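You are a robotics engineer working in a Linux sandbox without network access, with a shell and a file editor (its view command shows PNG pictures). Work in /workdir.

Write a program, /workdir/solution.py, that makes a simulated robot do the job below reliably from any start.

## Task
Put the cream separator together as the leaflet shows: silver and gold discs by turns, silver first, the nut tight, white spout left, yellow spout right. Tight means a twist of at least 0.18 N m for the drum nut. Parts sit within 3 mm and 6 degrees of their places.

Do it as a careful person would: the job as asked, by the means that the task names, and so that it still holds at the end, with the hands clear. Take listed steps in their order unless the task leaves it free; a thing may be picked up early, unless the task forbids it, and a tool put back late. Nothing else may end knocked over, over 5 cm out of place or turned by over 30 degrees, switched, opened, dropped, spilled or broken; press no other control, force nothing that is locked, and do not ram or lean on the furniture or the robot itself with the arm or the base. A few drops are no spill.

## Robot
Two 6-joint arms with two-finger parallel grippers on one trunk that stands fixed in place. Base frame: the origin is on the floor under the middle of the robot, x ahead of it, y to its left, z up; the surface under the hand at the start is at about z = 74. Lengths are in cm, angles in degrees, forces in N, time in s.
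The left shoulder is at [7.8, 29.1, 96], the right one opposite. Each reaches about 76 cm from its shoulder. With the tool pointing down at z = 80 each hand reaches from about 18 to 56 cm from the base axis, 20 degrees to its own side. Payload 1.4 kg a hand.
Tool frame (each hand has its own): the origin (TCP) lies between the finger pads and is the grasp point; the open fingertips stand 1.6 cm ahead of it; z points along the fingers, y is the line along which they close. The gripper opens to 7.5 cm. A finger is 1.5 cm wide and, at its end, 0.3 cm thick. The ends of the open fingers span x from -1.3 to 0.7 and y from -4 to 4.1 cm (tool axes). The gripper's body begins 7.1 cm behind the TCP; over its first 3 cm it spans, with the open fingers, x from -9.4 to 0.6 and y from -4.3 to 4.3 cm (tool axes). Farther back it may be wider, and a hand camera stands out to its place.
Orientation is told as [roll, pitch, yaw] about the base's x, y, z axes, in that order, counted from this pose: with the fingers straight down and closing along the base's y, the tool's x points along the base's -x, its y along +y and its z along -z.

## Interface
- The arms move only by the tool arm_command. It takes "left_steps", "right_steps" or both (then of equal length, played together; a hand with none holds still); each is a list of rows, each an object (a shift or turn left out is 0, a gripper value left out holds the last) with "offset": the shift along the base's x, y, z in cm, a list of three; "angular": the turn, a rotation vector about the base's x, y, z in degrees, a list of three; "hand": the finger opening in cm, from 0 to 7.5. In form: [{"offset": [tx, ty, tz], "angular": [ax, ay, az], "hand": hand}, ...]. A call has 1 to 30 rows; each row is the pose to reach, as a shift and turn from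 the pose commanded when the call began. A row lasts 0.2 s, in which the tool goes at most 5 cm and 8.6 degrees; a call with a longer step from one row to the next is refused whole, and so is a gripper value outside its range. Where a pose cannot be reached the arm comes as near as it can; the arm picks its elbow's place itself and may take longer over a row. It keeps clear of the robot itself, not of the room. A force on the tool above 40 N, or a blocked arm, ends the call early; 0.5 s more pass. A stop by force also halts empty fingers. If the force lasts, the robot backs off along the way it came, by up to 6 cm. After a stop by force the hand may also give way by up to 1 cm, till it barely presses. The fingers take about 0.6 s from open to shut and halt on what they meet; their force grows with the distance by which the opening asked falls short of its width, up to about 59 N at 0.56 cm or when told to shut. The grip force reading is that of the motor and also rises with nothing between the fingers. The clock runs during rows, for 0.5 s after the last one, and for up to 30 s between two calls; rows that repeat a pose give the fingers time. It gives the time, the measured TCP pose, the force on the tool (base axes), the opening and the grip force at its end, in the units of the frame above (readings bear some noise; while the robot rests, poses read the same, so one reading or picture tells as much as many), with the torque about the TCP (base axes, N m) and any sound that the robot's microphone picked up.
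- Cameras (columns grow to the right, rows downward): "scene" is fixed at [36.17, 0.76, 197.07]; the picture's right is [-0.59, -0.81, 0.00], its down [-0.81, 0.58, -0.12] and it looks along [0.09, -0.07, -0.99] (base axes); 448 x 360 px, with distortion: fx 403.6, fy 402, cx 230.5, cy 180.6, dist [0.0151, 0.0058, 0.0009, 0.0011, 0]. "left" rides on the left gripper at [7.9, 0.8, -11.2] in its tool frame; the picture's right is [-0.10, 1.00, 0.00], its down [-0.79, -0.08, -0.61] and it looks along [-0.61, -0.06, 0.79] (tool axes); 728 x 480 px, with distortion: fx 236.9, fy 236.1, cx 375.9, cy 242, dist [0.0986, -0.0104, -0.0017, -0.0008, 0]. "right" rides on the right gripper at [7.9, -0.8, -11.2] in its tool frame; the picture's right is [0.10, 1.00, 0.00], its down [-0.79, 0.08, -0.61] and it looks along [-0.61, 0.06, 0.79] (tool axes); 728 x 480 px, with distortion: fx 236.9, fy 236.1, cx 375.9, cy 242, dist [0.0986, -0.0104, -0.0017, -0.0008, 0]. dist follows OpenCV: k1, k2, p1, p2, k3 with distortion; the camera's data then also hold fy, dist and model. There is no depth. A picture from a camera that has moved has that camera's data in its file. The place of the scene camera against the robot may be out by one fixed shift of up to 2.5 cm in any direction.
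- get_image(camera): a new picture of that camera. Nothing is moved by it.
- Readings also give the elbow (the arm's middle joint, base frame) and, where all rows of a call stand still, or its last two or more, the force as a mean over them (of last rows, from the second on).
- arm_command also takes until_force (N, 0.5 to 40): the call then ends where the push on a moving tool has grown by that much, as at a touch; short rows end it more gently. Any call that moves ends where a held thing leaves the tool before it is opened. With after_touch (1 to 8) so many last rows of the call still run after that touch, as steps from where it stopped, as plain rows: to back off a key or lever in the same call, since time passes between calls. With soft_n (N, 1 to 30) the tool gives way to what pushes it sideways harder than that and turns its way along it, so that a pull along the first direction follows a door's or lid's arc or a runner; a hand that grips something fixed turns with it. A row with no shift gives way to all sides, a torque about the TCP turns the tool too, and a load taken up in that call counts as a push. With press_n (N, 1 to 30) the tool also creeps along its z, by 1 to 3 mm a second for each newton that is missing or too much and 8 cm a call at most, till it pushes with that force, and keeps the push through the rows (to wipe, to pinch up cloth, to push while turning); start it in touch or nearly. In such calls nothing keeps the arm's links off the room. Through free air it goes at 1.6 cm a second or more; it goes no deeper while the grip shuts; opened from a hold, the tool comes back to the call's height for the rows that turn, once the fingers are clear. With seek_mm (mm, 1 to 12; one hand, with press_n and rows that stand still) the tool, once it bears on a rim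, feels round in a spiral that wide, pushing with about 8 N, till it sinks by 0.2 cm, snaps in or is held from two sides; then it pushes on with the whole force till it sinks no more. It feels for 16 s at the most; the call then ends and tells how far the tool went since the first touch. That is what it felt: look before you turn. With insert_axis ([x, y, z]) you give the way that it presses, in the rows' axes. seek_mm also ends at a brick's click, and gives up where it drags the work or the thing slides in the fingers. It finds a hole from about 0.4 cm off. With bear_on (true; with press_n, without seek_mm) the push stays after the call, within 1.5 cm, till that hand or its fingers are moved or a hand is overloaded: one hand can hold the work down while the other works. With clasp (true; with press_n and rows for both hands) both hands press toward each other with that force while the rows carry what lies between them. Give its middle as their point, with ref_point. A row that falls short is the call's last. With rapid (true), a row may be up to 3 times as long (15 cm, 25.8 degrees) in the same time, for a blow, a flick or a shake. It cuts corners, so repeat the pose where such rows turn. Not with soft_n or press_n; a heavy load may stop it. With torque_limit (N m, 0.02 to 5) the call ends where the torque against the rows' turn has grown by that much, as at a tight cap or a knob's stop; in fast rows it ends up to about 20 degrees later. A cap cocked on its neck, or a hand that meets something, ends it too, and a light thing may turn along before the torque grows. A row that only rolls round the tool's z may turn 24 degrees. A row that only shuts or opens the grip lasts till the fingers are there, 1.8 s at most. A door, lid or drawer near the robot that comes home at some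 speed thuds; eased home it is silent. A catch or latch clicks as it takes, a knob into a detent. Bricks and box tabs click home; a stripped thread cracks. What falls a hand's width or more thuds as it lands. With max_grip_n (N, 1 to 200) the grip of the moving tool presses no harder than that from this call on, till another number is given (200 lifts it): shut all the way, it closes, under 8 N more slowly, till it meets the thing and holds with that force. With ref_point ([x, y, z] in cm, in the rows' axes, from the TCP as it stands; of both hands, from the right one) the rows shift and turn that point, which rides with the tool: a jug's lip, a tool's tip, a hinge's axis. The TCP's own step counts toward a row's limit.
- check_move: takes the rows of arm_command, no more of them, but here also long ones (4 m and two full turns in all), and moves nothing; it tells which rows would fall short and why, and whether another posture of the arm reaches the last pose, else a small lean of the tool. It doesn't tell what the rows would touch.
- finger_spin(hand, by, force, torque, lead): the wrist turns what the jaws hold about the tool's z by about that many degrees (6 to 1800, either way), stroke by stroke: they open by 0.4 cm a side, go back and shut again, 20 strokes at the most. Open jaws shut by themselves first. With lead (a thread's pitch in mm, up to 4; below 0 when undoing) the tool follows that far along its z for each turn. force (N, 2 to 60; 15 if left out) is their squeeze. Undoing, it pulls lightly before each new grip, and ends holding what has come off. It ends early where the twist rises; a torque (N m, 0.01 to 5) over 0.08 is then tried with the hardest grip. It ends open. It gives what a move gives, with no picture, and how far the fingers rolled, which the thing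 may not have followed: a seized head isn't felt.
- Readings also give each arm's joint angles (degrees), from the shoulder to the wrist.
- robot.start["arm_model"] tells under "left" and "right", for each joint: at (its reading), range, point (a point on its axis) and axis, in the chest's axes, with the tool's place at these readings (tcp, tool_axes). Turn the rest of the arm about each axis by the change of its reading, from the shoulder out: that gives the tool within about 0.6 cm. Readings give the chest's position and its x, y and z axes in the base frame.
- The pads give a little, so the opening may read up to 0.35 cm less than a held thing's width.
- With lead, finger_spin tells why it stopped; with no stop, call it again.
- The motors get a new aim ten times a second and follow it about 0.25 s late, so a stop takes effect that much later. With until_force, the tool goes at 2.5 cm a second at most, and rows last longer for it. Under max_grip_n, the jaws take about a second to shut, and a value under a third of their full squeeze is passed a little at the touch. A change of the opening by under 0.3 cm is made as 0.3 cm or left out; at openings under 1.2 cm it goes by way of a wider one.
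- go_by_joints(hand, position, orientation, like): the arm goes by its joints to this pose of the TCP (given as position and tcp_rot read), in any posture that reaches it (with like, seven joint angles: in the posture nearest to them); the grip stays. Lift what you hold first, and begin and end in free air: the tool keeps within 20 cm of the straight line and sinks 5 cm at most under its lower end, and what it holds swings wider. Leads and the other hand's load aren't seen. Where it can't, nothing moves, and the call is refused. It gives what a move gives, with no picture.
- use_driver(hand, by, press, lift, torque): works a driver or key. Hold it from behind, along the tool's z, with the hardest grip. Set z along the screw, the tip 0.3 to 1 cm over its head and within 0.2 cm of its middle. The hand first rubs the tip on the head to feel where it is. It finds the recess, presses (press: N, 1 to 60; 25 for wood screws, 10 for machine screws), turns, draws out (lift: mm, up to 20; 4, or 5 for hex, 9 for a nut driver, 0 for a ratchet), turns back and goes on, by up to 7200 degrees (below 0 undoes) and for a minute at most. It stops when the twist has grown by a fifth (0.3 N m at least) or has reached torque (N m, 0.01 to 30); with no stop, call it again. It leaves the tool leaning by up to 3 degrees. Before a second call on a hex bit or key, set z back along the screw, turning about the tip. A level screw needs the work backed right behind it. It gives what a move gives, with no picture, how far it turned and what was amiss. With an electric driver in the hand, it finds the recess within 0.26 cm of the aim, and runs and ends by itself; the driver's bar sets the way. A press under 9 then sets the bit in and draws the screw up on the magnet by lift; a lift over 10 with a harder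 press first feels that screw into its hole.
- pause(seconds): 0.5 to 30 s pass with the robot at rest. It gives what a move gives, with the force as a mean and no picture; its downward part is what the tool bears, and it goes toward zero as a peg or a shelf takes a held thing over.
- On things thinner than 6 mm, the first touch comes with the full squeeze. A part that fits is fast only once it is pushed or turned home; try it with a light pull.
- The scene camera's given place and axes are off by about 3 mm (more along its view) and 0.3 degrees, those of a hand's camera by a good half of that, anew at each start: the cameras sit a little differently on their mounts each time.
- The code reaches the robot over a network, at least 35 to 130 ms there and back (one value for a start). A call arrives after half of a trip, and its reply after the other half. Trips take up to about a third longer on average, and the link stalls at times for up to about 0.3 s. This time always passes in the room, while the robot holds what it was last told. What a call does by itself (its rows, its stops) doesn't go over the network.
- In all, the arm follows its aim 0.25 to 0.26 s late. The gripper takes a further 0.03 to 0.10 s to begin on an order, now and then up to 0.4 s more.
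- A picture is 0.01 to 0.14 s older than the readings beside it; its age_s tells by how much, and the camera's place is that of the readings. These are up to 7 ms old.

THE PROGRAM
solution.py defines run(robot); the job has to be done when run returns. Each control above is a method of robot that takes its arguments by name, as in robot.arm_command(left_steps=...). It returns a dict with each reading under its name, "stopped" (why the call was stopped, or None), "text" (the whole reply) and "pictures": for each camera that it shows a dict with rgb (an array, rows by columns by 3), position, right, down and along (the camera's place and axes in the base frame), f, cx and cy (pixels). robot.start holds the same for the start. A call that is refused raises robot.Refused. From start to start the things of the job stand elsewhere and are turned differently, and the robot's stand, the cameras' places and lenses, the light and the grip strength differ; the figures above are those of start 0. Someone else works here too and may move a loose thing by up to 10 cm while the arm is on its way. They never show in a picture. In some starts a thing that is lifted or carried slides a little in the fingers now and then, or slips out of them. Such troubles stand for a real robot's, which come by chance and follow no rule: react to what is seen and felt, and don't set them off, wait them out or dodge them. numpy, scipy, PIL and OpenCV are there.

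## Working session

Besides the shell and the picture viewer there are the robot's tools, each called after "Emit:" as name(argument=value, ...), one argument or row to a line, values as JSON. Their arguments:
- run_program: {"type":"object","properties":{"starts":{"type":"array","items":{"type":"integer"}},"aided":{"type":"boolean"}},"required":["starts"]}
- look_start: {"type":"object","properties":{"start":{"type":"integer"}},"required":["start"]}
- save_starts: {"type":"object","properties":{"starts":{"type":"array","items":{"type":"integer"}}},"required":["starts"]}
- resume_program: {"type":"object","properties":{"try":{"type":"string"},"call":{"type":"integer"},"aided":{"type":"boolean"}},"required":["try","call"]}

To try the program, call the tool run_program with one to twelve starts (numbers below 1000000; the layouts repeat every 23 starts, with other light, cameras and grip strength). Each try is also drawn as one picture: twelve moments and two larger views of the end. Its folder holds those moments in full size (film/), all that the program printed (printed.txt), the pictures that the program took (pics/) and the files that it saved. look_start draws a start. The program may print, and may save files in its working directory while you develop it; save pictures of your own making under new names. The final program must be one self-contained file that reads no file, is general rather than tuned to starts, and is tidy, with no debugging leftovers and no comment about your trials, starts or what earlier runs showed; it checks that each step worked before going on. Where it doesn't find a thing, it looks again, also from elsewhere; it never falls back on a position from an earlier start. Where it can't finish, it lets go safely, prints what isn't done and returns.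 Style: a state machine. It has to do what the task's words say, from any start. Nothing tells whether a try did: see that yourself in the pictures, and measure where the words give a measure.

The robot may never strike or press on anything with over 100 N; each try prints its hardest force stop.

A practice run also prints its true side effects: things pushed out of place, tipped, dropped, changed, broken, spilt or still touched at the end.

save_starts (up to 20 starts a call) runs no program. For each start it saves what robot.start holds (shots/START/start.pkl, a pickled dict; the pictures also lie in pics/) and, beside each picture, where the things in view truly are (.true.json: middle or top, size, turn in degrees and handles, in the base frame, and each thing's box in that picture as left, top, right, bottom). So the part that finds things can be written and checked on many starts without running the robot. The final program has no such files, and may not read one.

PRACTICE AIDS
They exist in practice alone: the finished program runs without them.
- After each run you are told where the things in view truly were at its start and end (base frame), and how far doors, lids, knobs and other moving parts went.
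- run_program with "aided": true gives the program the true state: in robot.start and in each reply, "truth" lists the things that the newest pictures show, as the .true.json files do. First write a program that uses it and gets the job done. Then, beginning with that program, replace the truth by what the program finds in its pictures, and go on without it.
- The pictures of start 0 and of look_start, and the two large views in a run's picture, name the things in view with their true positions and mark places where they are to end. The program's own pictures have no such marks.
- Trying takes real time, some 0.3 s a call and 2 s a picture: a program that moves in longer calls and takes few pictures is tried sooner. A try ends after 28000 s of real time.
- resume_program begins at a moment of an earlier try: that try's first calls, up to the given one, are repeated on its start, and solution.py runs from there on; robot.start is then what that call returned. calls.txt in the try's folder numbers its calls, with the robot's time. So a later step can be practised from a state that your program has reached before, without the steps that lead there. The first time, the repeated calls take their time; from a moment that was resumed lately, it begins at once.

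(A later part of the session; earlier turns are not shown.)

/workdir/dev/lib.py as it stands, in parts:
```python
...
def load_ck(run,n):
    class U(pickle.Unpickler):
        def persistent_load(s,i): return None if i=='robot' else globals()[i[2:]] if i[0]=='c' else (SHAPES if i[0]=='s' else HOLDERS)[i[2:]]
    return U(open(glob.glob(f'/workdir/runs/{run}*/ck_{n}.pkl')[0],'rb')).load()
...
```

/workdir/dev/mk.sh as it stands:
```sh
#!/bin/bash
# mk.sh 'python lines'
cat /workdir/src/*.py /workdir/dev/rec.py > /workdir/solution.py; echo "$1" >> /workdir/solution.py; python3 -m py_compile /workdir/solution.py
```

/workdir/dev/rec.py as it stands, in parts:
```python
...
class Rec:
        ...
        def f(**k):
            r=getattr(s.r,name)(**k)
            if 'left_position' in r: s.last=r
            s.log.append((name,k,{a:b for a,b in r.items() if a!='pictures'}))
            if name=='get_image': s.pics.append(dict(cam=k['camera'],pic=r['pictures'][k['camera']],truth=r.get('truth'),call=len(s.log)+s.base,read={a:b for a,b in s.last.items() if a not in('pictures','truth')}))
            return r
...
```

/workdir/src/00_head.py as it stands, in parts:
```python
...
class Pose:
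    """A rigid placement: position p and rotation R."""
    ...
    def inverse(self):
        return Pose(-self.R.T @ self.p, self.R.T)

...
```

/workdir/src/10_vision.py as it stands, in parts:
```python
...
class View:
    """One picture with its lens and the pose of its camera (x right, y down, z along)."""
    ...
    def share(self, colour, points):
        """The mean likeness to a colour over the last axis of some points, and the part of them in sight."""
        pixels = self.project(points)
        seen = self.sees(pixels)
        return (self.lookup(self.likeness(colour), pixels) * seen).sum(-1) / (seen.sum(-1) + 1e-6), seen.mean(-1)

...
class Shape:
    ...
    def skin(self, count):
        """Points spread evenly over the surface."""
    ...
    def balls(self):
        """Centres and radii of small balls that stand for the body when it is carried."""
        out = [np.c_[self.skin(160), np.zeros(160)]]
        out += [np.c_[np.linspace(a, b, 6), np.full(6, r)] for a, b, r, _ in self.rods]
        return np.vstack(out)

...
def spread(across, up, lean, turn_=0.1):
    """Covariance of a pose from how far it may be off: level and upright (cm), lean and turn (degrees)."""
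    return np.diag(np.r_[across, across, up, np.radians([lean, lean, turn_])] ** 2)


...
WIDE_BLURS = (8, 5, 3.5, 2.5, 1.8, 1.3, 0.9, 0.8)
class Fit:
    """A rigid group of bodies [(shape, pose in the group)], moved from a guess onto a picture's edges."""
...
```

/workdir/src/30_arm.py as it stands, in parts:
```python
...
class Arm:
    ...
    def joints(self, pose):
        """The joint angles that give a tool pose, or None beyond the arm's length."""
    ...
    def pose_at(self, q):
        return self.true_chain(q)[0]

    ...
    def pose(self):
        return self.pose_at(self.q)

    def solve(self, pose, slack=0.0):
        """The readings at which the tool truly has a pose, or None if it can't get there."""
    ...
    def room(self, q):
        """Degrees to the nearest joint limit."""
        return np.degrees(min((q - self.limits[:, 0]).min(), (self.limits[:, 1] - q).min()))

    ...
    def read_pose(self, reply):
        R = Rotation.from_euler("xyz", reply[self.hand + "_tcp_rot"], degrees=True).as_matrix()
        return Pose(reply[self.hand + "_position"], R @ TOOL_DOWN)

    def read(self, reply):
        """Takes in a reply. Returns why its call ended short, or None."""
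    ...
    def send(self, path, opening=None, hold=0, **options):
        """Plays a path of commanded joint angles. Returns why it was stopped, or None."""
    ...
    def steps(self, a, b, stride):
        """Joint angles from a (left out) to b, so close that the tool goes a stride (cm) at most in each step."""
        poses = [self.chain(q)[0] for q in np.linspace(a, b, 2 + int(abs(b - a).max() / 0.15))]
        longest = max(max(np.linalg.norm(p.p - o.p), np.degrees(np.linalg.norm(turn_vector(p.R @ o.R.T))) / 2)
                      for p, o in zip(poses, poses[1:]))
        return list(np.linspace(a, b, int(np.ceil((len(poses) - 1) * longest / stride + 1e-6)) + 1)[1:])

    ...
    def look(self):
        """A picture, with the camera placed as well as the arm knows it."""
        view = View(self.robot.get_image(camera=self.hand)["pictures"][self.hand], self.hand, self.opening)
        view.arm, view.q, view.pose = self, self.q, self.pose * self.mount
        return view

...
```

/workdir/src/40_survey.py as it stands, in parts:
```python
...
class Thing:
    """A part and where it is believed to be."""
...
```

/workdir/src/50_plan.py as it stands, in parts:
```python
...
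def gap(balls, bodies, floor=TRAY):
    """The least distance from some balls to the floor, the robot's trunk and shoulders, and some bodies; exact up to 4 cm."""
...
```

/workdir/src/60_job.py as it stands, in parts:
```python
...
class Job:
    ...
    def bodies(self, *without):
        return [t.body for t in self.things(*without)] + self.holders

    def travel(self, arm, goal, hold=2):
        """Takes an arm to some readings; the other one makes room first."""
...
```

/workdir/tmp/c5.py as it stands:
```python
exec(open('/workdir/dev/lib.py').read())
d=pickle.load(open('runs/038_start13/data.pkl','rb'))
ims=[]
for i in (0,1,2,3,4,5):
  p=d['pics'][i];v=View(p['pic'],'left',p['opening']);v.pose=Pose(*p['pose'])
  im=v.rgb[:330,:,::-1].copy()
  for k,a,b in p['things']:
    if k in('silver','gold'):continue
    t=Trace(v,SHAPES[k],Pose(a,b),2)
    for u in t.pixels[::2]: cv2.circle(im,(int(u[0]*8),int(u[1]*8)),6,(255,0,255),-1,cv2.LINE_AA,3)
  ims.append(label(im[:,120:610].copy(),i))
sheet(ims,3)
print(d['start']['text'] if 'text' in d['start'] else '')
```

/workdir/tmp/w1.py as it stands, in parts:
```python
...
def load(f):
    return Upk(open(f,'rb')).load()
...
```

Emit:
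resume_program(
  try="035_start13",
  call=355,
  aided=true,
)

```text
start 13: the program ran to its end; ended at 559 s after 13 calls; force stops 0; side effects: sep disc6 is still touched; picture: runs/038_start13/film.png
truly, at the start (base frame, cm): cream separator stand middle [52.0, -7.1, 79.9], turned -179.0 degrees; drum foot middle [41.6, 14.4, 79.6], turned 82.0 degrees; silver cone disc middle [45.7, 33.8, 76.9], turned -90.0 degrees; gold cone disc middle [37.0, 42.5, 76.9], turned -90.0 degrees; silver cone disc middle [62.5, 14.5, 76.9], turned -90.0 degrees; gold cone disc middle [54.4, 33.8, 76.9], turned -90.0 degrees; silver cone disc middle [54.4, 42.5, 76.9], turned -90.0 degrees; gold cone disc middle [45.7, 25.1, 76.9], turned -90.0 degrees; silver cone disc middle [62.5, 23.5, 76.9], turned -90.0 degrees; gold cone disc middle [45.7, 42.5, 76.9], turned -90.0 degrees; silver cone disc middle [54.4, 25.1, 76.9], turned -90.0 degrees; blue neck disc middle [31.1, 24.1, 76.0], turned 89.0 degrees; drum hood middle [52.9, 10.9, 78.4], turned -103.0 degrees; white milk spout middle [39.6, -54.7, 77.6], turned 83.0 degrees; yellow cream spout middle [49.5, -33.2, 77.1], turned -91.0 degrees; float chamber middle [71.7, -38.5, 76.7], turned -98.0 degrees
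truly, at the end (base frame, cm): cream separator stand middle [40.3, -7.3, 79.9], turned -86.0 degrees; drum foot middle [37.3, -7.5, 88.8], turned 92.0 degrees; silver cone disc middle [37.3, -7.5, 85.9], turned -139.0 degrees; gold cone disc middle [37.3, -7.5, 86.3], turned -164.0 degrees; silver cone disc middle [62.5, 14.5, 76.9], turned -90.0 degrees; gold cone disc middle [54.4, 33.8, 76.9], turned -90.0 degrees; silver cone disc middle [37.3, -7.4, 87.5], turned -157.0 degrees; gold cone disc middle [37.3, -7.4, 87.1], turned -136.0 degrees; silver cone disc middle [36.7, -7.2, 102.0], turned -134.0 degrees; gold cone disc middle [37.3, -7.5, 87.9], turned -156.0 degrees; silver cone disc middle [37.3, -7.4, 86.7], turned -135.0 degrees; blue neck disc middle [31.1, 24.1, 76.0], turned 89.0 degrees; drum hood middle [52.9, 10.9, 78.4], turned -103.0 degrees; white milk spout middle [39.6, -54.7, 77.6], turned 83.0 degrees; yellow cream spout middle [49.5, -33.2, 77.1], turned -91.0 degrees; float chamber middle [71.7, -38.5, 76.7], turned -98.0 degrees
[49.29 24.22 72.23 52.09 92.47  0.93] [ 36.24  -6.18 101.71] [ 1.  -0.1 -0.9]
[49.31 24.21 71.88 52.05 92.48  0.94] [-0.1 -0.5 -0.9]
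calls 13 pics 6 cpu 0
```

```bash
cd /workdir; sed -i 's/037_start13/038_start13/' tmp/c5.py; python3 tmp/c5.py | head -1
```

```text
taken
```

View /workdir/tmp/a.png

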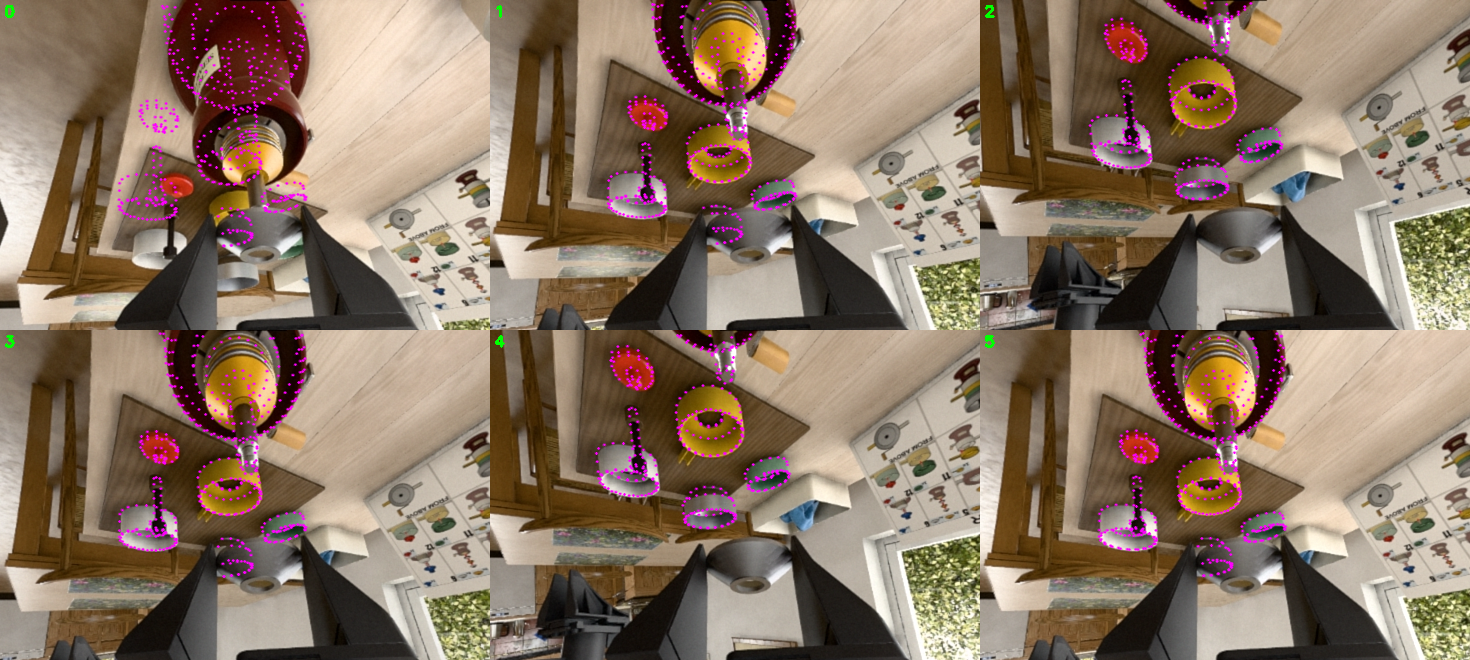

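```bash
cd /workdir; dev/mk.sh '
RESUME=("035_start13",355)
def HOOK(job):
    a=job.left
    def probe():
        rows=pickle.load(open("/workdir/tmp/rows.pkl","rb"))
        S=a.chain(a.sent)[0];s0=a.sent.copy()
        Q=[a.joints(Pose(S.p+r["offset"],turn(np.radians(r["angular"]))@S.R)) for r in rows]
        for k,first in ((4,0),(12,4),(25,4),(25,12),(25,18)):
            if first:
                a.send(a.steps(a.sent,Q[first-1],2.5),hold=2);a.read(job.robot.pause(seconds=1.5))
            a.send(Q[first:k]);a.look();print(k,first,np.degrees(a.q),np.degrees(a.sent),a.force)
            a.read(job.robot.pause(seconds=1.5))
        a.send(a.steps(a.sent,Q[3],2.2));a.look()
        return None
    job.state=probe
'
```

```text
(no output)
```

Emit:
resume_program(
  try="035_start13",
  call=355,
  aided=true,
)

```text
start 13: the program ran to its end; ended at 591 s after 25 calls; force stops 0; side effects: sep disc6 is still touched; picture: runs/039_start13/film.png
truly, at the start (base frame, cm): cream separator stand middle [52.0, -7.1, 79.9], turned -179.0 degrees; drum foot middle [41.6, 14.4, 79.6], turned 82.0 degrees; silver cone disc middle [45.7, 33.8, 76.9], turned -90.0 degrees; gold cone disc middle [37.0, 42.5, 76.9], turned -90.0 degrees; silver cone disc middle [62.5, 14.5, 76.9], turned -90.0 degrees; gold cone disc middle [54.4, 33.8, 76.9], turned -90.0 degrees; silver cone disc middle [54.4, 42.5, 76.9], turned -90.0 degrees; gold cone disc middle [45.7, 25.1, 76.9], turned -90.0 degrees; silver cone disc middle [62.5, 23.5, 76.9], turned -90.0 degrees; gold cone disc middle [45.7, 42.5, 76.9], turned -90.0 degrees; silver cone disc middle [54.4, 25.1, 76.9], turned -90.0 degrees; blue neck disc middle [31.1, 24.1, 76.0], turned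 89.0 degrees; drum hood middle [52.9, 10.9, 78.4], turned -103.0 degrees; white milk spout middle [39.6, -54.7, 77.6], turned 83.0 degrees; yellow cream spout middle [49.5, -33.2, 77.1], turned -91.0 degrees; float chamber middle [71.7, -38.5, 76.7], turned -98.0 degrees
truly, at the end (base frame, cm): cream separator stand middle [40.3, -7.3, 79.9], turned -86.0 degrees; drum foot middle [37.3, -7.5, 88.8], turned 92.0 degrees; silver cone disc middle [62.5, 14.5, 76.9], turned -90.0 degrees; gold cone disc middle [54.4, 33.8, 76.9], turned -90.0 degrees; silver cone disc middle [66.2, 23.4, 93.6], turned -93.0 degrees; gold cone disc middle [37.3, -7.5, 87.9], turned -156.0 degrees; blue neck disc middle [31.1, 24.1, 76.0], turned 89.0 degrees; drum hood middle [52.9, 10.9, 78.4], turned -103.0 degrees; white milk spout middle [39.6, -54.7, 77.6], turned 83.0 degrees; yellow cream spout middle [49.5, -33.2, 77.1], turned -91.0 degrees; float chamber middle [71.7, -38.5, 76.7], turned -98.0 degrees; red float middle [36.5, -27.7, 76.1], turned -91.0 degrees; milk tank middle [63.7, -57.5, 79.0], turned -25.0 degrees; milk stopper middle [38.0, -35.7, 80.2], turned -91.0 degrees; disc drying board middle [49.5, 28.0, 76.1], turned -90.0 degrees; spout drying board middle [50.9, -41.8, 75.6], turned -91.0 degrees
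4 0 [ 6.2  70.76 18.5  63.52 90.63  3.56] [ 6.25 67.32 24.71 60.9  90.71  3.55] [ 1.5  0.  -0.6]
12 4 [22.66 49.57 43.51 55.24 91.26  2.69] [22.66 49.57 43.51 55.24 91.26  2.69] [-2.5  1.7 -1.2]
25 4 [49.64 24.1  73.38 52.56 92.77  0.99] [49.64 24.1  73.38 52.56 92.77  0.99] [-0.6  1.3 -0.8]
25 12 [49.07 23.77 72.34 51.72 92.17  0.9 ] [49.13 23.77 72.09 51.58 93.06  0.27] [ 0.9 -1.9  0.2]
25 18 [48.99 23.95 71.75 51.82 92.18  0.75] [49.13 23.77 72.09 51.58 93.06  0.27] [ 1.3 -1.   0.6]
calls 25 pics 6 cpu 0
```

```bash
cd /workdir; sed -i 's/038_start13/039_start13/; s/    if k in(.silver.,.gold.):continue//' tmp/c5.py; python3 tmp/c5.py | head -1
```

```text
taken
```

View /workdir/tmp/a.png

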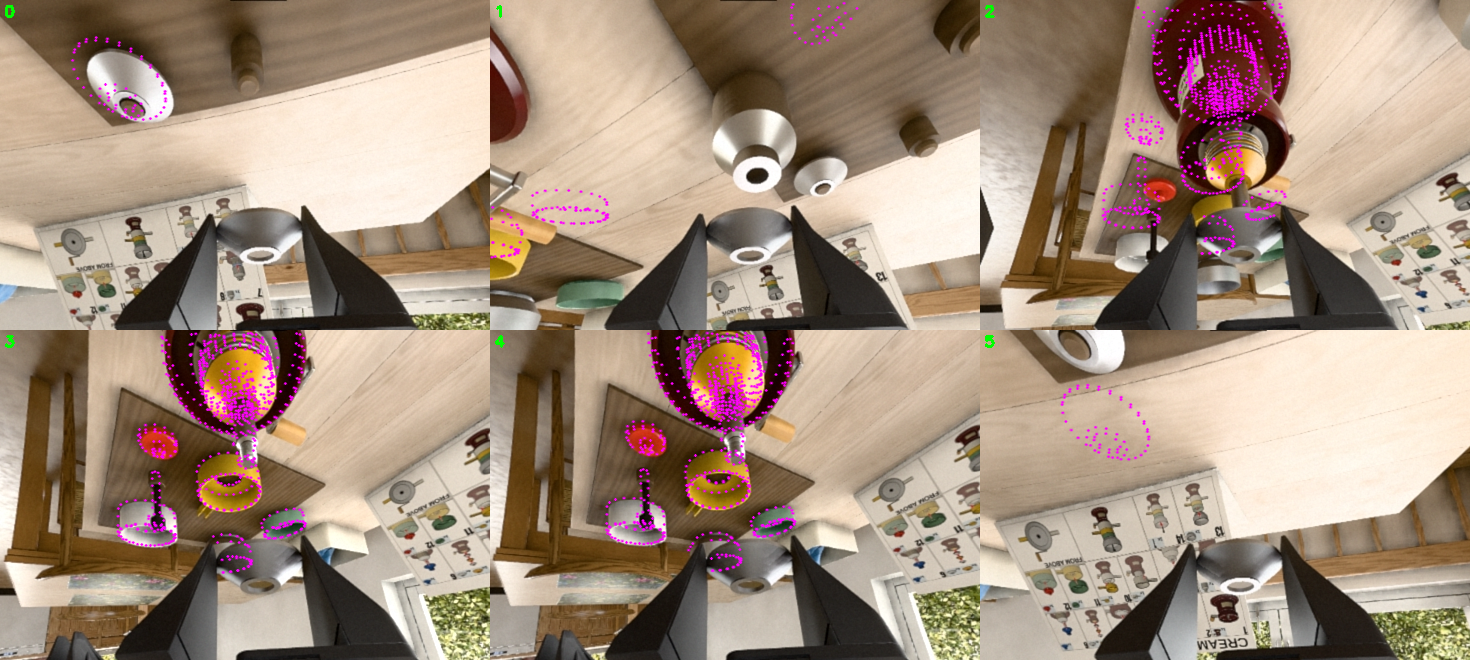

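```bash
cd /workdir; python3 - <<'E'
import pickle,numpy as np
np.set_printoptions(suppress=True, linewidth=200, precision=2)
d=pickle.load(open('runs/039_start13/data.pkl','rb'))
base=set(pickle.load(open('runs/035_start13/data.pkl','rb'))['log'][355][2])
for i,(n,k,r) in enumerate(d['log']):
    if n=='get_image': print('  pic');continue
    print(i+1,n,len(k.get('left_steps',[])),r.get('left_position'),r.get('left_tcp_rot'),r['left_joint angles'],r['left_elbow'],r['time'],r['stopped'],{x:r[x] for x in r if x not in base})
E
```

```text
1 arm_command 4 [64.08, 23.59, 87.64] [-1.2, -27.2, -2.2] [6.2, 70.4, 0.0, 19.1, 63.2, 90.6, 3.5] [32.72, 27.1, 104.8] 544.7 None {}
  pic
3 pause 0 [63.51, 23.59, 87.78] [-1.1, -26.1, -2.3] [6.3, 69.7, 0.0, 20.0, 64.2, 90.6, 3.5] [32.62, 27.11, 105.19] 546.9 None {}
4 arm_command 3 [63.51, 23.59, 87.78] [-1.1, -26.1, -2.3] [6.3, 69.7, 0.0, 20.0, 64.2, 90.6, 3.5] [32.62, 27.11, 105.19] 548.1 None {}
5 pause 0 [63.51, 23.59, 87.79] [-1.1, -26.1, -2.3] [6.3, 69.7, 0.0, 20.1, 64.2, 90.6, 3.5] [32.62, 27.11, 105.19] 550.2 None {}
6 arm_command 8 [57.52, 8.66, 95.04] [-0.4, -31.7, -19.5] [22.7, 49.5, 0.0, 43.6, 55.2, 91.2, 2.7] [26.4, 21.51, 113.11] 552.9 stopped in row 8 (left hand): the arm was blocked; the commanded pose is now the measured one {'stops so far': 1, 'stopped in row 8 (left hand)': 'the arm was blocked; the commanded pose is now the measured one'}
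  pic
8 pause 0 [57.27, 8.77, 94.61] [-0.4, -30.7, -19.5] [22.7, 49.9, 0.0, 43.6, 55.9, 91.2, 2.7] [26.51, 21.49, 113.01] 555.1 None {'stops so far': 1}
9 arm_command 10 [62.9, 23.95, 86.75] [-0.1, -24.1, -2.7] [6.2, 69.7, 0.0, 22.0, 64.2, 91.3, 3.2] [32.6, 27.14, 105.19] 557.7 None {'stops so far': 1}
10 pause 0 [63.32, 23.88, 87.18] [-0.2, -25.4, -2.6] [6.2, 69.3, 0.0, 22.0, 63.4, 91.3, 3.2] [32.52, 27.08, 105.3] 559.7 None {'stops so far': 1}
11 arm_command 21 [36.36, -4.61, 99.86] [2.2, -30.0, -48.5] [49.6, 24.1, 0.0, 73.4, 52.6, 92.8, 1.0] [14.32, 20.3, 120.1] 565.0 stopped in row 21 (left hand): the arm was blocked; the commanded pose is now the measured one {'stops so far': 2, 'stopped in row 21 (left hand)': 'the arm was blocked; the commanded pose is now the measured one'}
  pic
13 pause 0 [36.43, -4.71, 100.04] [2.1, -30.4, -48.5] [49.6, 24.1, 0.0, 73.1, 52.5, 92.7, 1.0] [14.32, 20.3, 120.1] 567.2 None {'stops so far': 2}
14 arm_command 13 [57.12, 9.25, 94.52] [0.9, -29.6, -20.1] [22.6, 50.6, 0.0, 42.2, 57.7, 92.1, 2.2] [26.69, 21.42, 112.8] 570.4 None {'stops so far': 2}
15 pause 0 [57.12, 9.25, 94.5] [0.9, -29.6, -20.1] [22.6, 50.6, 0.0, 42.2, 57.7, 92.1, 2.1] [26.69, 21.42, 112.8] 572.5 None {'stops so far': 2}
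16 arm_command 13 [37.02, -4.92, 100.85] [1.6, -32.2, -48.0] [49.1, 23.8, 0.0, 72.3, 51.8, 92.2, 0.9] [14.28, 20.41, 120.2] 575.7 None {'stops so far': 2}
  pic
18 pause 0 [37.16, -4.98, 101.03] [2.0, -32.6, -48.1] [49.1, 23.8, 0.0, 72.0, 51.6, 92.5, 0.8] [14.28, 20.41, 120.2] 577.9 None {'stops so far': 2}
19 arm_command 8 [49.16, 1.04, 97.95] [1.6, -31.5, -32.9] [34.5, 38.0, 0.0, 56.7, 53.8, 92.4, 1.4] [21.0, 19.61, 116.8] 580.1 None {'stops so far': 2}
20 pause 0 [49.17, 1.03, 97.96] [1.6, -31.6, -32.9] [34.5, 38.0, 0.0, 56.7, 53.8, 92.4, 1.4] [21.0, 19.61, 116.8] 582.1 None {'stops so far': 2}
21 arm_command 7 [37.19, -5.0, 101.04] [1.7, -32.5, -48.1] [49.0, 24.0, 0.0, 71.8, 51.8, 92.2, 0.7] [14.31, 20.4, 120.11] 584.1 None {'stops so far': 2}
  pic
23 pause 0 [37.12, -4.94, 100.96] [1.9, -32.4, -48.2] [49.1, 23.8, 0.0, 72.1, 51.8, 92.3, 0.7] [14.31, 20.4, 120.2] 586.3 None {'stops so far': 2}
24 arm_command 21 [63.37, 23.69, 87.84] [-0.2, -26.2, -3.0] [6.4, 67.1, 0.0, 25.1, 61.6, 91.3, 3.0] [32.2, 27.09, 106.3] 591.1 None {'stops so far': 2}
  pic
```

```bash
cd /workdir; cat > tmp/c7.py <<'E'
exec(open('/workdir/dev/lib.py').read())
j=load_ck('035_start13',355);a=j.left
print('J1',a.points[0],[ (r[5:],load_ck(r[5:],sorted(int(f.split('_')[-1][:-4]) for f in glob.glob(r+'/ck_*'))[0]).left.points[0]) for r in sorted(glob.glob('runs/035*'))])
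for run,i in (('038',0),('039',1),('039',2),('036',0),('039',0)):
  p=pickle.load(open('runs/%s_start13/data.pkl'%run,'rb'))['pics'][i];v=View(p['pic'],'left',p['opening'])
  q=a.joints(a.read_pose(p['read']))
  T=[Thing(k,Pose(x,R)) for k,x,R in p['things'] if k not in('silver','gold','foot','nut') or x[0]>50]
  res=[]
  for d2,d3,d4 in itertools.product(range(-9,10,2),range(-20,21,3),range(-9,10,3)):
    v.pose=a.pose_at(q+np.radians([0,d2,d3,d4,0,0]))*a.mount;s=0
    for t in T:
        if t.kind in('float','chamber','stand','yellow','neck'): sh,seen=v.share(t.shape.colour,t.pose(t.shape.skin(20)));s+=sh*seen
    res.append((s,d2,d3,d4))
  res.sort(reverse=True);F=[]
  for s,d2,d3,d4 in res[:40]:
    v.pose=a.pose_at(q+np.radians([0,d2,d3,d4,0,0]))*a.mount
    O=Pose(v.pose.p);f=Fit(v,[(t.shape,O.inverse()*t.pose) for t in T],O,spread(2,2,3,3),[],False,WIDE_BLURS)
    F.append((f.match,O*f.pose.inverse()*v.pose*a.mount.inverse()))
  m,tool=max(F,key=lambda f:f[0])
  print(run,i,'m %.2f'%m,'tool err',tool.p-a.pose_at(q).p,'dq',np.degrees(a.solve(tool,50)-q),'q',np.degrees(q))
E
export OMP_NUM_THREADS=1 OPENBLAS_NUM_THREADS=1; time python3 tmp/c7.py
```

```text
J1 [ 6.   30.   91.91] [('035_start13', array([ 6.  , 30.  , 91.91])), ('035_start15', array([ 6. , 30. , 91.9])), ('035_start3', array([ 6.  , 30.01, 91.9 ])), ('035_start4', array([ 6.  , 30.01, 91.91])), ('035_start6', array([ 6.02, 30.01, 91.91])), ('035_start7', array([ 6.01, 30.02, 91.9 ]))]
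038 0 m 0.56 tool err [-1.98  2.38 -5.01] dq [ 0.14  0.09  8.31  0.06  0.48 -0.14] q [49.29 24.22 72.23 52.09 92.47  0.93]
039 1 m 0.63 tool err [-5.87  2.47 -8.52] dq [ 0.03 -4.1  22.56 -5.23  0.03 -0.13] q [22.66 49.57 43.51 55.24 91.26  2.69]
039 2 m 0.57 tool err [-1.86  2.23 -4.49] dq [ 0.17  0.01  7.63  0.04  0.45 -0.13] q [49.64 24.1  73.38 52.56 92.77  0.99]
036 0 m 0.58 tool err [-1.32  1.49 -2.38] dq [0.23 0.13 4.22 0.34 0.52 0.04] q [49.16 32.25 72.45 54.33 92.61  0.8 ]
039 0 m 0.27 tool err [-1.85  0.6   2.69] dq [-0.16 -4.38  1.76  4.82  0.67 -0.44] q [ 6.2  70.76 18.5  63.52 90.63  3.56]
real	0m53.221s
user	0m53.084s
sys	0m0.096s
```

```bash
cd /workdir; ls runs/035_start13/ck_3[0-9].pkl; cat > tmp/hook1.py <<'E'
RESUME=("035_start13",38)
def HOOK(job):
    a=job.left
    def post(j3,j1=8,pitch=152,j6=0,lift=0): return np.radians([j1,52-0.5*(j3-22)-lift,j3,pitch-(52-0.5*(j3-22)-lift)-j3,90,j6])
    def shots(tag,n):
        for i in range(n):
            if i: a.read(job.robot.pause(seconds=0.5))
            a.look();REC.pics[-1]['tag']=(tag,i)
    def go(q,stride):
        r=a.send(a.steps(a.sent,q,stride))
        if r: print(len(REC.pics),r[:60])
    def probe():
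        job.travel(a,post(70));a.read(job.robot.pause(seconds=2));shots('70',1)
        for lo in (45,35,28,22):
            go(post(lo),3);shots('70>%d'%lo,4);a.read(job.robot.pause(seconds=4));shots('rest',1)
            go(post(70),3);shots('%d>70'%lo,4);a.read(job.robot.pause(seconds=4))
        go(post(45),3);a.read(job.robot.pause(seconds=3))
        go(post(45,j6=70),4);shots('roll',2);go(post(45,j6=-70),4);shots('roll',2)
        go(post(45,j1=60),4);a.read(job.robot.pause(seconds=2));shots('j1',1);go(post(45),4);shots('j1back',2)
        return None
    job.state=probe
E
dev/mk.sh "$(cat tmp/hook1.py)"; python3 - <<'E'
exec(open('/workdir/dev/lib.py').read())
j=load_ck('035_start13',38);a=j.left
def post(j3,j1=8,pitch=152,j6=0,lift=0): return np.radians([j1,52-0.5*(j3-22)-lift,j3,pitch-(52-0.5*(j3-22)-lift)-j3,90,j6])
for q in [post(x) for x in (22,28,35,45,70)]+[post(45,60),post(45,j6=70)]: print(np.degrees(q),a.pose_at(q).p,gap(a.balls(q),j.bodies()),np.degrees(a.joints(a.pose_at(q))-q-a.offsets))
E
```

```text
runs/035_start13/ck_38.pkl
[ 8. 52. 22. 78. 90.  0.] [ 57.72  22.64 102.48] 14.967943708206498 [ -0.04 -10.38  19.04  -7.83  -0.02  -0.03]
[ 8. 49. 28. 75. 90.  0.] [ 57.47  22.68 102.39] 14.983117714455489 [-0.04 -8.62 15.42 -5.97 -0.02 -0.03]
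[ 8.  45.5 35.  71.5 90.   0. ] [ 57.03  22.74 102.19] 15.03666609990485 [-0.04 -7.16 12.38 -4.39 -0.02 -0.03]
[ 8.  40.5 45.  66.5 90.   0. ] [ 56.13  22.87 101.72] 15.179126378475427 [-0.04 -5.8   9.51 -2.89 -0.02 -0.03]
[ 8. 28. 70. 54. 90.  0.] [52.55 23.39 99.63] 15.854843225077989 [-0.04 -4.28  5.96 -0.91 -0.02 -0.04]
[60.  40.5 45.  66.5 90.   0. ] [ 30.29 -15.25 101.72] 15.639674141496567 [ 1.83 -3.36  5.52 -1.34  0.99  1.54]
[ 8.  40.5 45.  66.5 90.  70. ] [ 57.69  18.3  103.18] 15.179126152624406 [-0.04 -5.8   9.51 -2.89 -0.02 -0.03]
```

```bash
cd /workdir; sed -i 's/j1=8,pitch=152,j6=0,lift=0/j1=6,pitch=174,j6=0,lift=-8/; s/j1=60/j1=40/' tmp/hook1.py; dev/mk.sh "$(cat tmp/hook1.py)"; python3 - <<'E'
exec(open('/workdir/dev/lib.py').read())
j=load_ck('035_start13',38);a=j.left
def post(j3,j1=6,pitch=174,j6=0,lift=-8): return np.radians([j1,52-0.5*(j3-22)-lift,j3,pitch-(52-0.5*(j3-22)-lift)-j3,90,j6])
for q in [post(x) for x in (22,28,35,45,70)]+[post(45,40),post(45,j6=70)]: print(np.degrees(q),a.pose_at(q).p,gap(a.balls(q),j.bodies()),a.room(q))
E
```

```text
[ 6. 60. 22. 92. 90.  0.] [52.46 25.12 94.4 ] 15.06830764943254 -7.00000000000001
[ 6. 57. 28. 89. 90.  0.] [52.2  25.15 94.34] 15.007861160191826 -4.000000000000005
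[ 6.  53.5 35.  85.5 90.   0. ] [51.73 25.2  94.2 ] 14.972953915412411 -0.5000000000000071
[ 6.  48.5 45.  80.5 90.   0. ] [50.78 25.31 93.86] 14.99026958727714 4.499999999999988
[ 6. 36. 70. 68. 90.  0.] [46.93 25.73 92.3 ] 15.373871282571063 16.999999999999986
[40.  48.5 45.  80.5 90.   0. ] [40.01  0.08 93.86] 8.440595304494918 4.499999999999988
[ 6.  48.5 45.  80.5 90.  70. ] [52.88 20.74 94.4 ] 14.990269507174087 4.499999999999988
```

```bash
cd /workdir; sed -i 's/pitch=174/pitch=168/' tmp/hook1.py; dev/mk.sh "$(cat tmp/hook1.py)"
cat > tmp/c8.py <<'E'
exec(open('/workdir/dev/lib.py').read())
run=sys.argv[1]
j=load_ck(sys.argv[2],38);a=getattr(j,sys.argv[3])
d=pickle.load(open(glob.glob('runs/%s*/data.pkl'%run)[0],'rb'))
for i,p in enumerate(d['pics']):
  v=View(p['pic'],a.hand,p['opening']);q=a.joints(a.read_pose(p['read']))
  T=[Thing(k,Pose(x,R)) for k,x,R in p['things']];v.pose=a.pose_at(q)*a.mount
  T=[t for t in T if np.linalg.norm(t.pose.p-v.pose.p)<48]
  def fit(dq,bl):
    v.pose=a.pose_at(q+np.radians(dq))*a.mount;O=Pose(v.pose.p);f=Fit(v,[(t.shape,O.inverse()*t.pose) for t in T],O,spread(2,2,3,3),[],False,bl)
    return f.match,O*f.pose.inverse()*v.pose*a.mount.inverse()
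  m,tool=fit(np.zeros(6),WIDE_BLURS)
  if m<0.55:
    res=[];P=[(t.shape.colour,t.pose(t.shape.skin(12))) for t in T if t.kind in('gold','neck','stand','yellow','chamber','float')]
    for d2,d3,d4 in itertools.product(range(-8,9,2),range(-20,27,2),range(-8,9,4)):
      v.pose=a.pose_at(q+np.radians([0,d2,d3,d4,0,0]))*a.mount
      res.append((sum(np.prod(v.share(c,x)) for c,x in P),[0,d2,d3,d4,0,0]))
    res.sort(reverse=True)
    m,tool=max([(m,tool)]+[fit(r[1],WIDE_BLURS) for r in res[:8]],key=lambda f:f[0])
  tq=a.joints(tool)
  print(i,p['tag'],'t %.1f m %.2f'%(p['read']['time'],m),'err',tool.p-a.pose_at(q).p,'true-read',np.degrees(tq-q)[1:4],'model',np.degrees(a.joints(a.pose_at(q))-q)[1:4],'q3 %.1f'%np.degrees(q[2]),flush=True)
E
```

```text
(no output)
```

Emit:
resume_program(
  try="035_start13",
  call=38,
)

```text
start 13: the program ran to its end; ended at 172 s after 97 calls; force stops 0; side effects: none; picture: runs/040_start13/film.png
truly, at the start (base frame, cm): cream separator stand middle [52.0, -7.1, 79.9], turned -179.0 degrees; drum foot middle [41.6, 14.4, 79.6], turned 82.0 degrees; silver cone disc middle [45.7, 33.8, 76.9], turned -90.0 degrees; gold cone disc middle [37.0, 42.5, 76.9], turned -90.0 degrees; silver cone disc middle [62.5, 14.5, 76.9], turned -90.0 degrees; gold cone disc middle [54.4, 33.8, 76.9], turned -90.0 degrees; silver cone disc middle [54.4, 42.5, 76.9], turned -90.0 degrees; gold cone disc middle [45.7, 25.1, 76.9], turned -90.0 degrees; silver cone disc middle [62.5, 23.5, 76.9], turned -90.0 degrees; gold cone disc middle [45.7, 42.5, 76.9], turned -90.0 degrees; silver cone disc middle [54.4, 25.1, 76.9], turned -90.0 degrees; blue neck disc middle [31.1, 24.1, 76.0], turned 89.0 degrees; drum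 hood middle [52.9, 10.9, 78.4], turned -103.0 degrees; white milk spout middle [39.6, -54.7, 77.6], turned 83.0 degrees; yellow cream spout middle [49.5, -33.2, 77.1], turned -91.0 degrees; float chamber middle [71.7, -38.5, 76.7], turned -98.0 degrees
truly, at the end (base frame, cm): cream separator stand middle [52.0, -7.1, 79.9], turned -179.0 degrees; drum foot middle [41.6, 14.4, 79.6], turned 82.0 degrees; silver cone disc middle [45.7, 33.8, 76.9], turned -90.0 degrees; gold cone disc middle [37.0, 42.5, 76.9], turned -90.0 degrees; silver cone disc middle [62.5, 14.5, 76.9], turned -90.0 degrees; gold cone disc middle [54.4, 33.8, 76.9], turned -90.0 degrees; silver cone disc middle [54.4, 42.5, 76.9], turned -90.0 degrees; gold cone disc middle [45.7, 25.1, 76.9], turned -90.0 degrees; silver cone disc middle [62.5, 23.5, 76.9], turned -90.0 degrees; gold cone disc middle [45.7, 42.5, 76.9], turned -90.0 degrees; silver cone disc middle [54.4, 25.1, 76.9], turned -90.0 degrees; blue neck disc middle [31.1, 24.1, 76.0], turned 89.0 degrees; drum hood middle [52.9, 10.9, 78.4], turned -103.0 degrees; white milk spout middle [39.6, -54.7, 77.6], turned 83.0 degrees; yellow cream spout middle [49.5, -33.2, 77.1], turned -91.0 degrees; float chamber middle [71.7, -38.5, 76.7], turned -98.0 degrees
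33 stopped in row 4 (left hand): the arm was blocked; the comma
calls 97 pics 44 cpu 1
```

```bash
cd /workdir; export OMP_NUM_THREADS=1 OPENBLAS_NUM_THREADS=1; time python3 tmp/c8.py 040 035_start13 left
```

```text
0 ('70', 0) t 73.2 m 0.72 err [-0.09 -0.1   0.02] true-read [-5.02  7.16 -7.24] model [-4.62  6.56 -6.83] q3 69.6
1 ('70>45', 0) t 74.3 m 0.73 err [ 0.41 -0.13  0.97] true-read [-7.18  9.89 -9.46] model [-6.26 10.26 -8.83] q3 45.6
2 ('70>45', 1) t 75.5 m 0.73 err [-0.22 -0.03 -0.02] true-read [-7.38 12.24 -9.99] model [-6.29 10.32 -8.87] q3 45.3
3 ('70>45', 2) t 76.6 m 0.72 err [-0.21 -0.04 -0.01] true-read [-7.28 12.06 -9.87] model [-6.27 10.29 -8.85] q3 45.5
4 ('70>45', 3) t 77.8 m 0.73 err [-0.22 -0.03 -0.02] true-read [-7.27 12.05 -9.85] model [-6.27 10.28 -8.85] q3 45.5
5 ('rest', 0) t 82.5 m 0.72 err [-0.25 -0.05 -0.01] true-read [-7.41 12.28 -9.97] model [-6.28 10.31 -8.87] q3 45.4
6 ('45>70', 0) t 83.6 m 0.72 err [-0.77 -0.02 -0.88] true-read [-4.95  9.   -7.67] model [-4.62  6.57 -6.86] q3 69.7
7 ('45>70', 1) t 84.8 m 0.73 err [-0.07 -0.1  -0.05] true-read [-4.78  6.91 -7.06] model [-4.6   6.53 -6.82] q3 70.0
8 ('45>70', 2) t 86.0 m 0.74 err [-0.07 -0.1  -0.05] true-read [-4.78  6.92 -7.08] model [-4.6   6.53 -6.82] q3 70.0
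9 ('45>70', 3) t 87.2 m 0.74 err [-0.06 -0.1  -0.05] true-read [-4.79  6.94 -7.1 ] model [-4.61  6.53 -6.82] q3 70.0
10 ('70>35', 0) t 93.0 m 0.72 err [ 1.06 -0.33  2.18] true-read [ -8.6   10.49 -10.78] model [ -7.65  13.21 -10.39] q3 35.9
11 ('70>35', 1) t 94.2 m 0.73 err [-0.53 -0.12 -0.26] true-read [ -9.71  17.44 -12.62] model [ -7.69  13.32 -10.46] q3 35.7
12 ('70>35', 2) t 95.4 m 0.74 err [-0.51 -0.12 -0.24] true-read [ -9.58  17.13 -12.44] model [ -7.64  13.2  -10.4 ] q3 36.0
13 ('70>35', 3) t 96.6 m 0.74 err [-0.51 -0.11 -0.24] true-read [ -9.62  17.22 -12.5 ] model [ -7.65  13.22 -10.41] q3 36.0
14 ('rest', 0) t 101.3 m 0.74 err [-0.51 -0.11 -0.23] true-read [ -9.62  17.19 -12.49] model [ -7.64  13.19 -10.39] q3 36.0
15 ('35>70', 0) t 102.6 m 0.74 err [-2.54  0.28 -2.63] true-read [-5.37 13.49 -8.47] model [-4.63  6.56 -6.83] q3 69.4
16 ('35>70', 1) t 103.8 m 0.72 err [-0.07 -0.02  0.01] true-read [-4.91  6.98 -7.09] model [-4.61  6.51 -6.79] q3 69.8
17 ('35>70', 2) t 105.0 m 0.73 err [-0.08 -0.02  0.01] true-read [-4.95  7.04 -7.13] model [-4.61  6.52 -6.79] q3 69.7
18 ('35>70', 3) t 106.2 m 0.72 err [-0.07 -0.01  0.01] true-read [-4.94  7.02 -7.13] model [-4.61  6.52 -6.8 ] q3 69.7
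19 ('70>28', 0) t 112.2 m 0.72 err [ 1.64 -0.35  3.17] true-read [ -9.37  10.22 -11.38] model [ -9.24  16.54 -12.12] q3 28.6
20 ('70>28', 1) t 113.4 m 0.72 err [ 1.2  -0.3   2.76] true-read [-13.42  18.58 -16.46] model [ -9.49  17.02 -12.36] q3 27.5
21 ('70>28', 2) t 114.6 m 0.73 err [-1.14  0.01 -0.61] true-read [-13.67  25.72 -16.71] model [ -9.39  16.81 -12.25] q3 27.9
22 ('70>28', 3) t 115.8 m 0.74 err [-1.08  0.02 -0.52] true-read [-13.83  25.84 -16.93] model [ -9.41  16.85 -12.28] q3 27.9
23 ('rest', 0) t 120.5 m 0.73 err [-1.08  0.03 -0.52] true-read [-13.81  25.78 -16.89] model [ -9.38  16.81 -12.25] q3 27.9
24 ('28>70', 0) t 121.8 m 0.74 err [-4.59  0.44 -3.64] true-read [ -9.59  22.27 -13.16] model [-4.64  6.58 -6.84] q3 69.1
25 ('28>70', 1) t 123.0 m 0.74 err [-3.8   0.35 -3.46] true-read [-5.26 15.09 -7.48] model [-4.61  6.52 -6.8 ] q3 69.7
26 ('28>70', 2) t 124.2 m 0.73 err [-0.41 -0.04 -0.33] true-read [-4.99  7.78 -7.15] model [-4.61  6.51 -6.79] q3 69.8
27 ('28>70', 3) t 125.3 m 0.73 err [-0.07 -0.08  0.01] true-read [-4.94  7.01 -7.12] model [-4.62  6.52 -6.79] q3 69.5
28 ('70>22', 0) t 131.5 m 0.20 err [ 0.15 -0.25  7.12] true-read [-17.47  16.55 -12.15] model [-11.77  21.73 -14.79] q3 20.4
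29 ('70>22', 1) t 132.7 m 0.30 err [0.26 0.87 5.62] true-read [-29.73  42.47 -31.85] model [-12.61  23.47 -15.69] q3 18.3
30 ('70>22', 2) t 133.9 m 0.40 err [ 1.07 -0.14  5.52] true-read [-23.9   32.75 -25.85] model [-12.55  23.31 -15.59] q3 18.4
31 ('70>22', 3) t 135.1 m 0.72 err [-0.09 -0.09  1.74] true-read [-20.26  33.59 -23.52] model [-12.31  22.83 -15.34] q3 19.0
32 ('rest', 0) t 139.8 m 0.73 err [-2.13  0.19 -1.06] true-read [-20.08  38.7  -23.5 ] model [-11.8   21.77 -14.81] q3 20.3
33 ('22>70', 0) t 141.8 m 0.72 err [-8.51  0.93 -6.08] true-read [-12.    31.46 -15.35] model [-4.59  6.47 -6.76] q3 70.1
34 ('22>70', 1) t 142.9 m 0.72 err [-8.58  0.91 -7.13] true-read [-5.21 24.57 -8.49] model [-4.6   6.47 -6.77] q3 70.1
35 ('22>70', 2) t 144.1 m 0.74 err [-5.18  0.56 -4.44] true-read [-5.26 17.75 -7.6 ] model [-4.6   6.49 -6.79] q3 70.1
36 ('22>70', 3) t 145.3 m 0.74 err [-1.67  0.16 -1.56] true-read [-5.13 10.7  -7.43] model [-4.6   6.5  -6.79] q3 70.1
37 ('roll', 0) t 157.0 m 0.78 err [-0.21 -0.16 -0.11] true-read [-7.04 11.8  -9.82] model [-6.1   9.95 -8.71] q3 47.3
38 ('roll', 1) t 158.2 m 0.78 err [-0.23 -0.11 -0.12] true-read [-7.09 11.92 -9.93] model [-6.11  9.99 -8.73] q3 47.1
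39 ('roll', 0) t 162.5 m 0.77 err [-0.14  0.15 -0.06] true-read [-6.8  11.31 -9.34] model [-6.23 10.24 -8.86] q3 46.0
40 ('roll', 1) t 163.7 m 0.77 err [-0.18  0.15 -0.11] true-read [-6.81 11.38 -9.39] model [-6.23 10.23 -8.85] q3 46.1
41 ('j1', 0) t 168.7 m 0.71 err [-0.23  0.04 -0.12] true-read [-6.64 11.45 -9.67] model [-5.88  9.87 -8.83] q3 40.8
42 ('j1back', 0) t 171.1 m 0.73 err [-0.19  0.12 -0.11] true-read [-6.89 11.59 -9.57] model [-6.22 10.2  -8.83] q3 46.1
43 ('j1back', 1) t 172.3 m 0.73 err [-0.18  0.13 -0.1 ] true-read [-6.9  11.58 -9.57] model [-6.21 10.18 -8.83] q3 46.2
real	0m57.663s
user	0m57.524s
sys	0m0.116s
```

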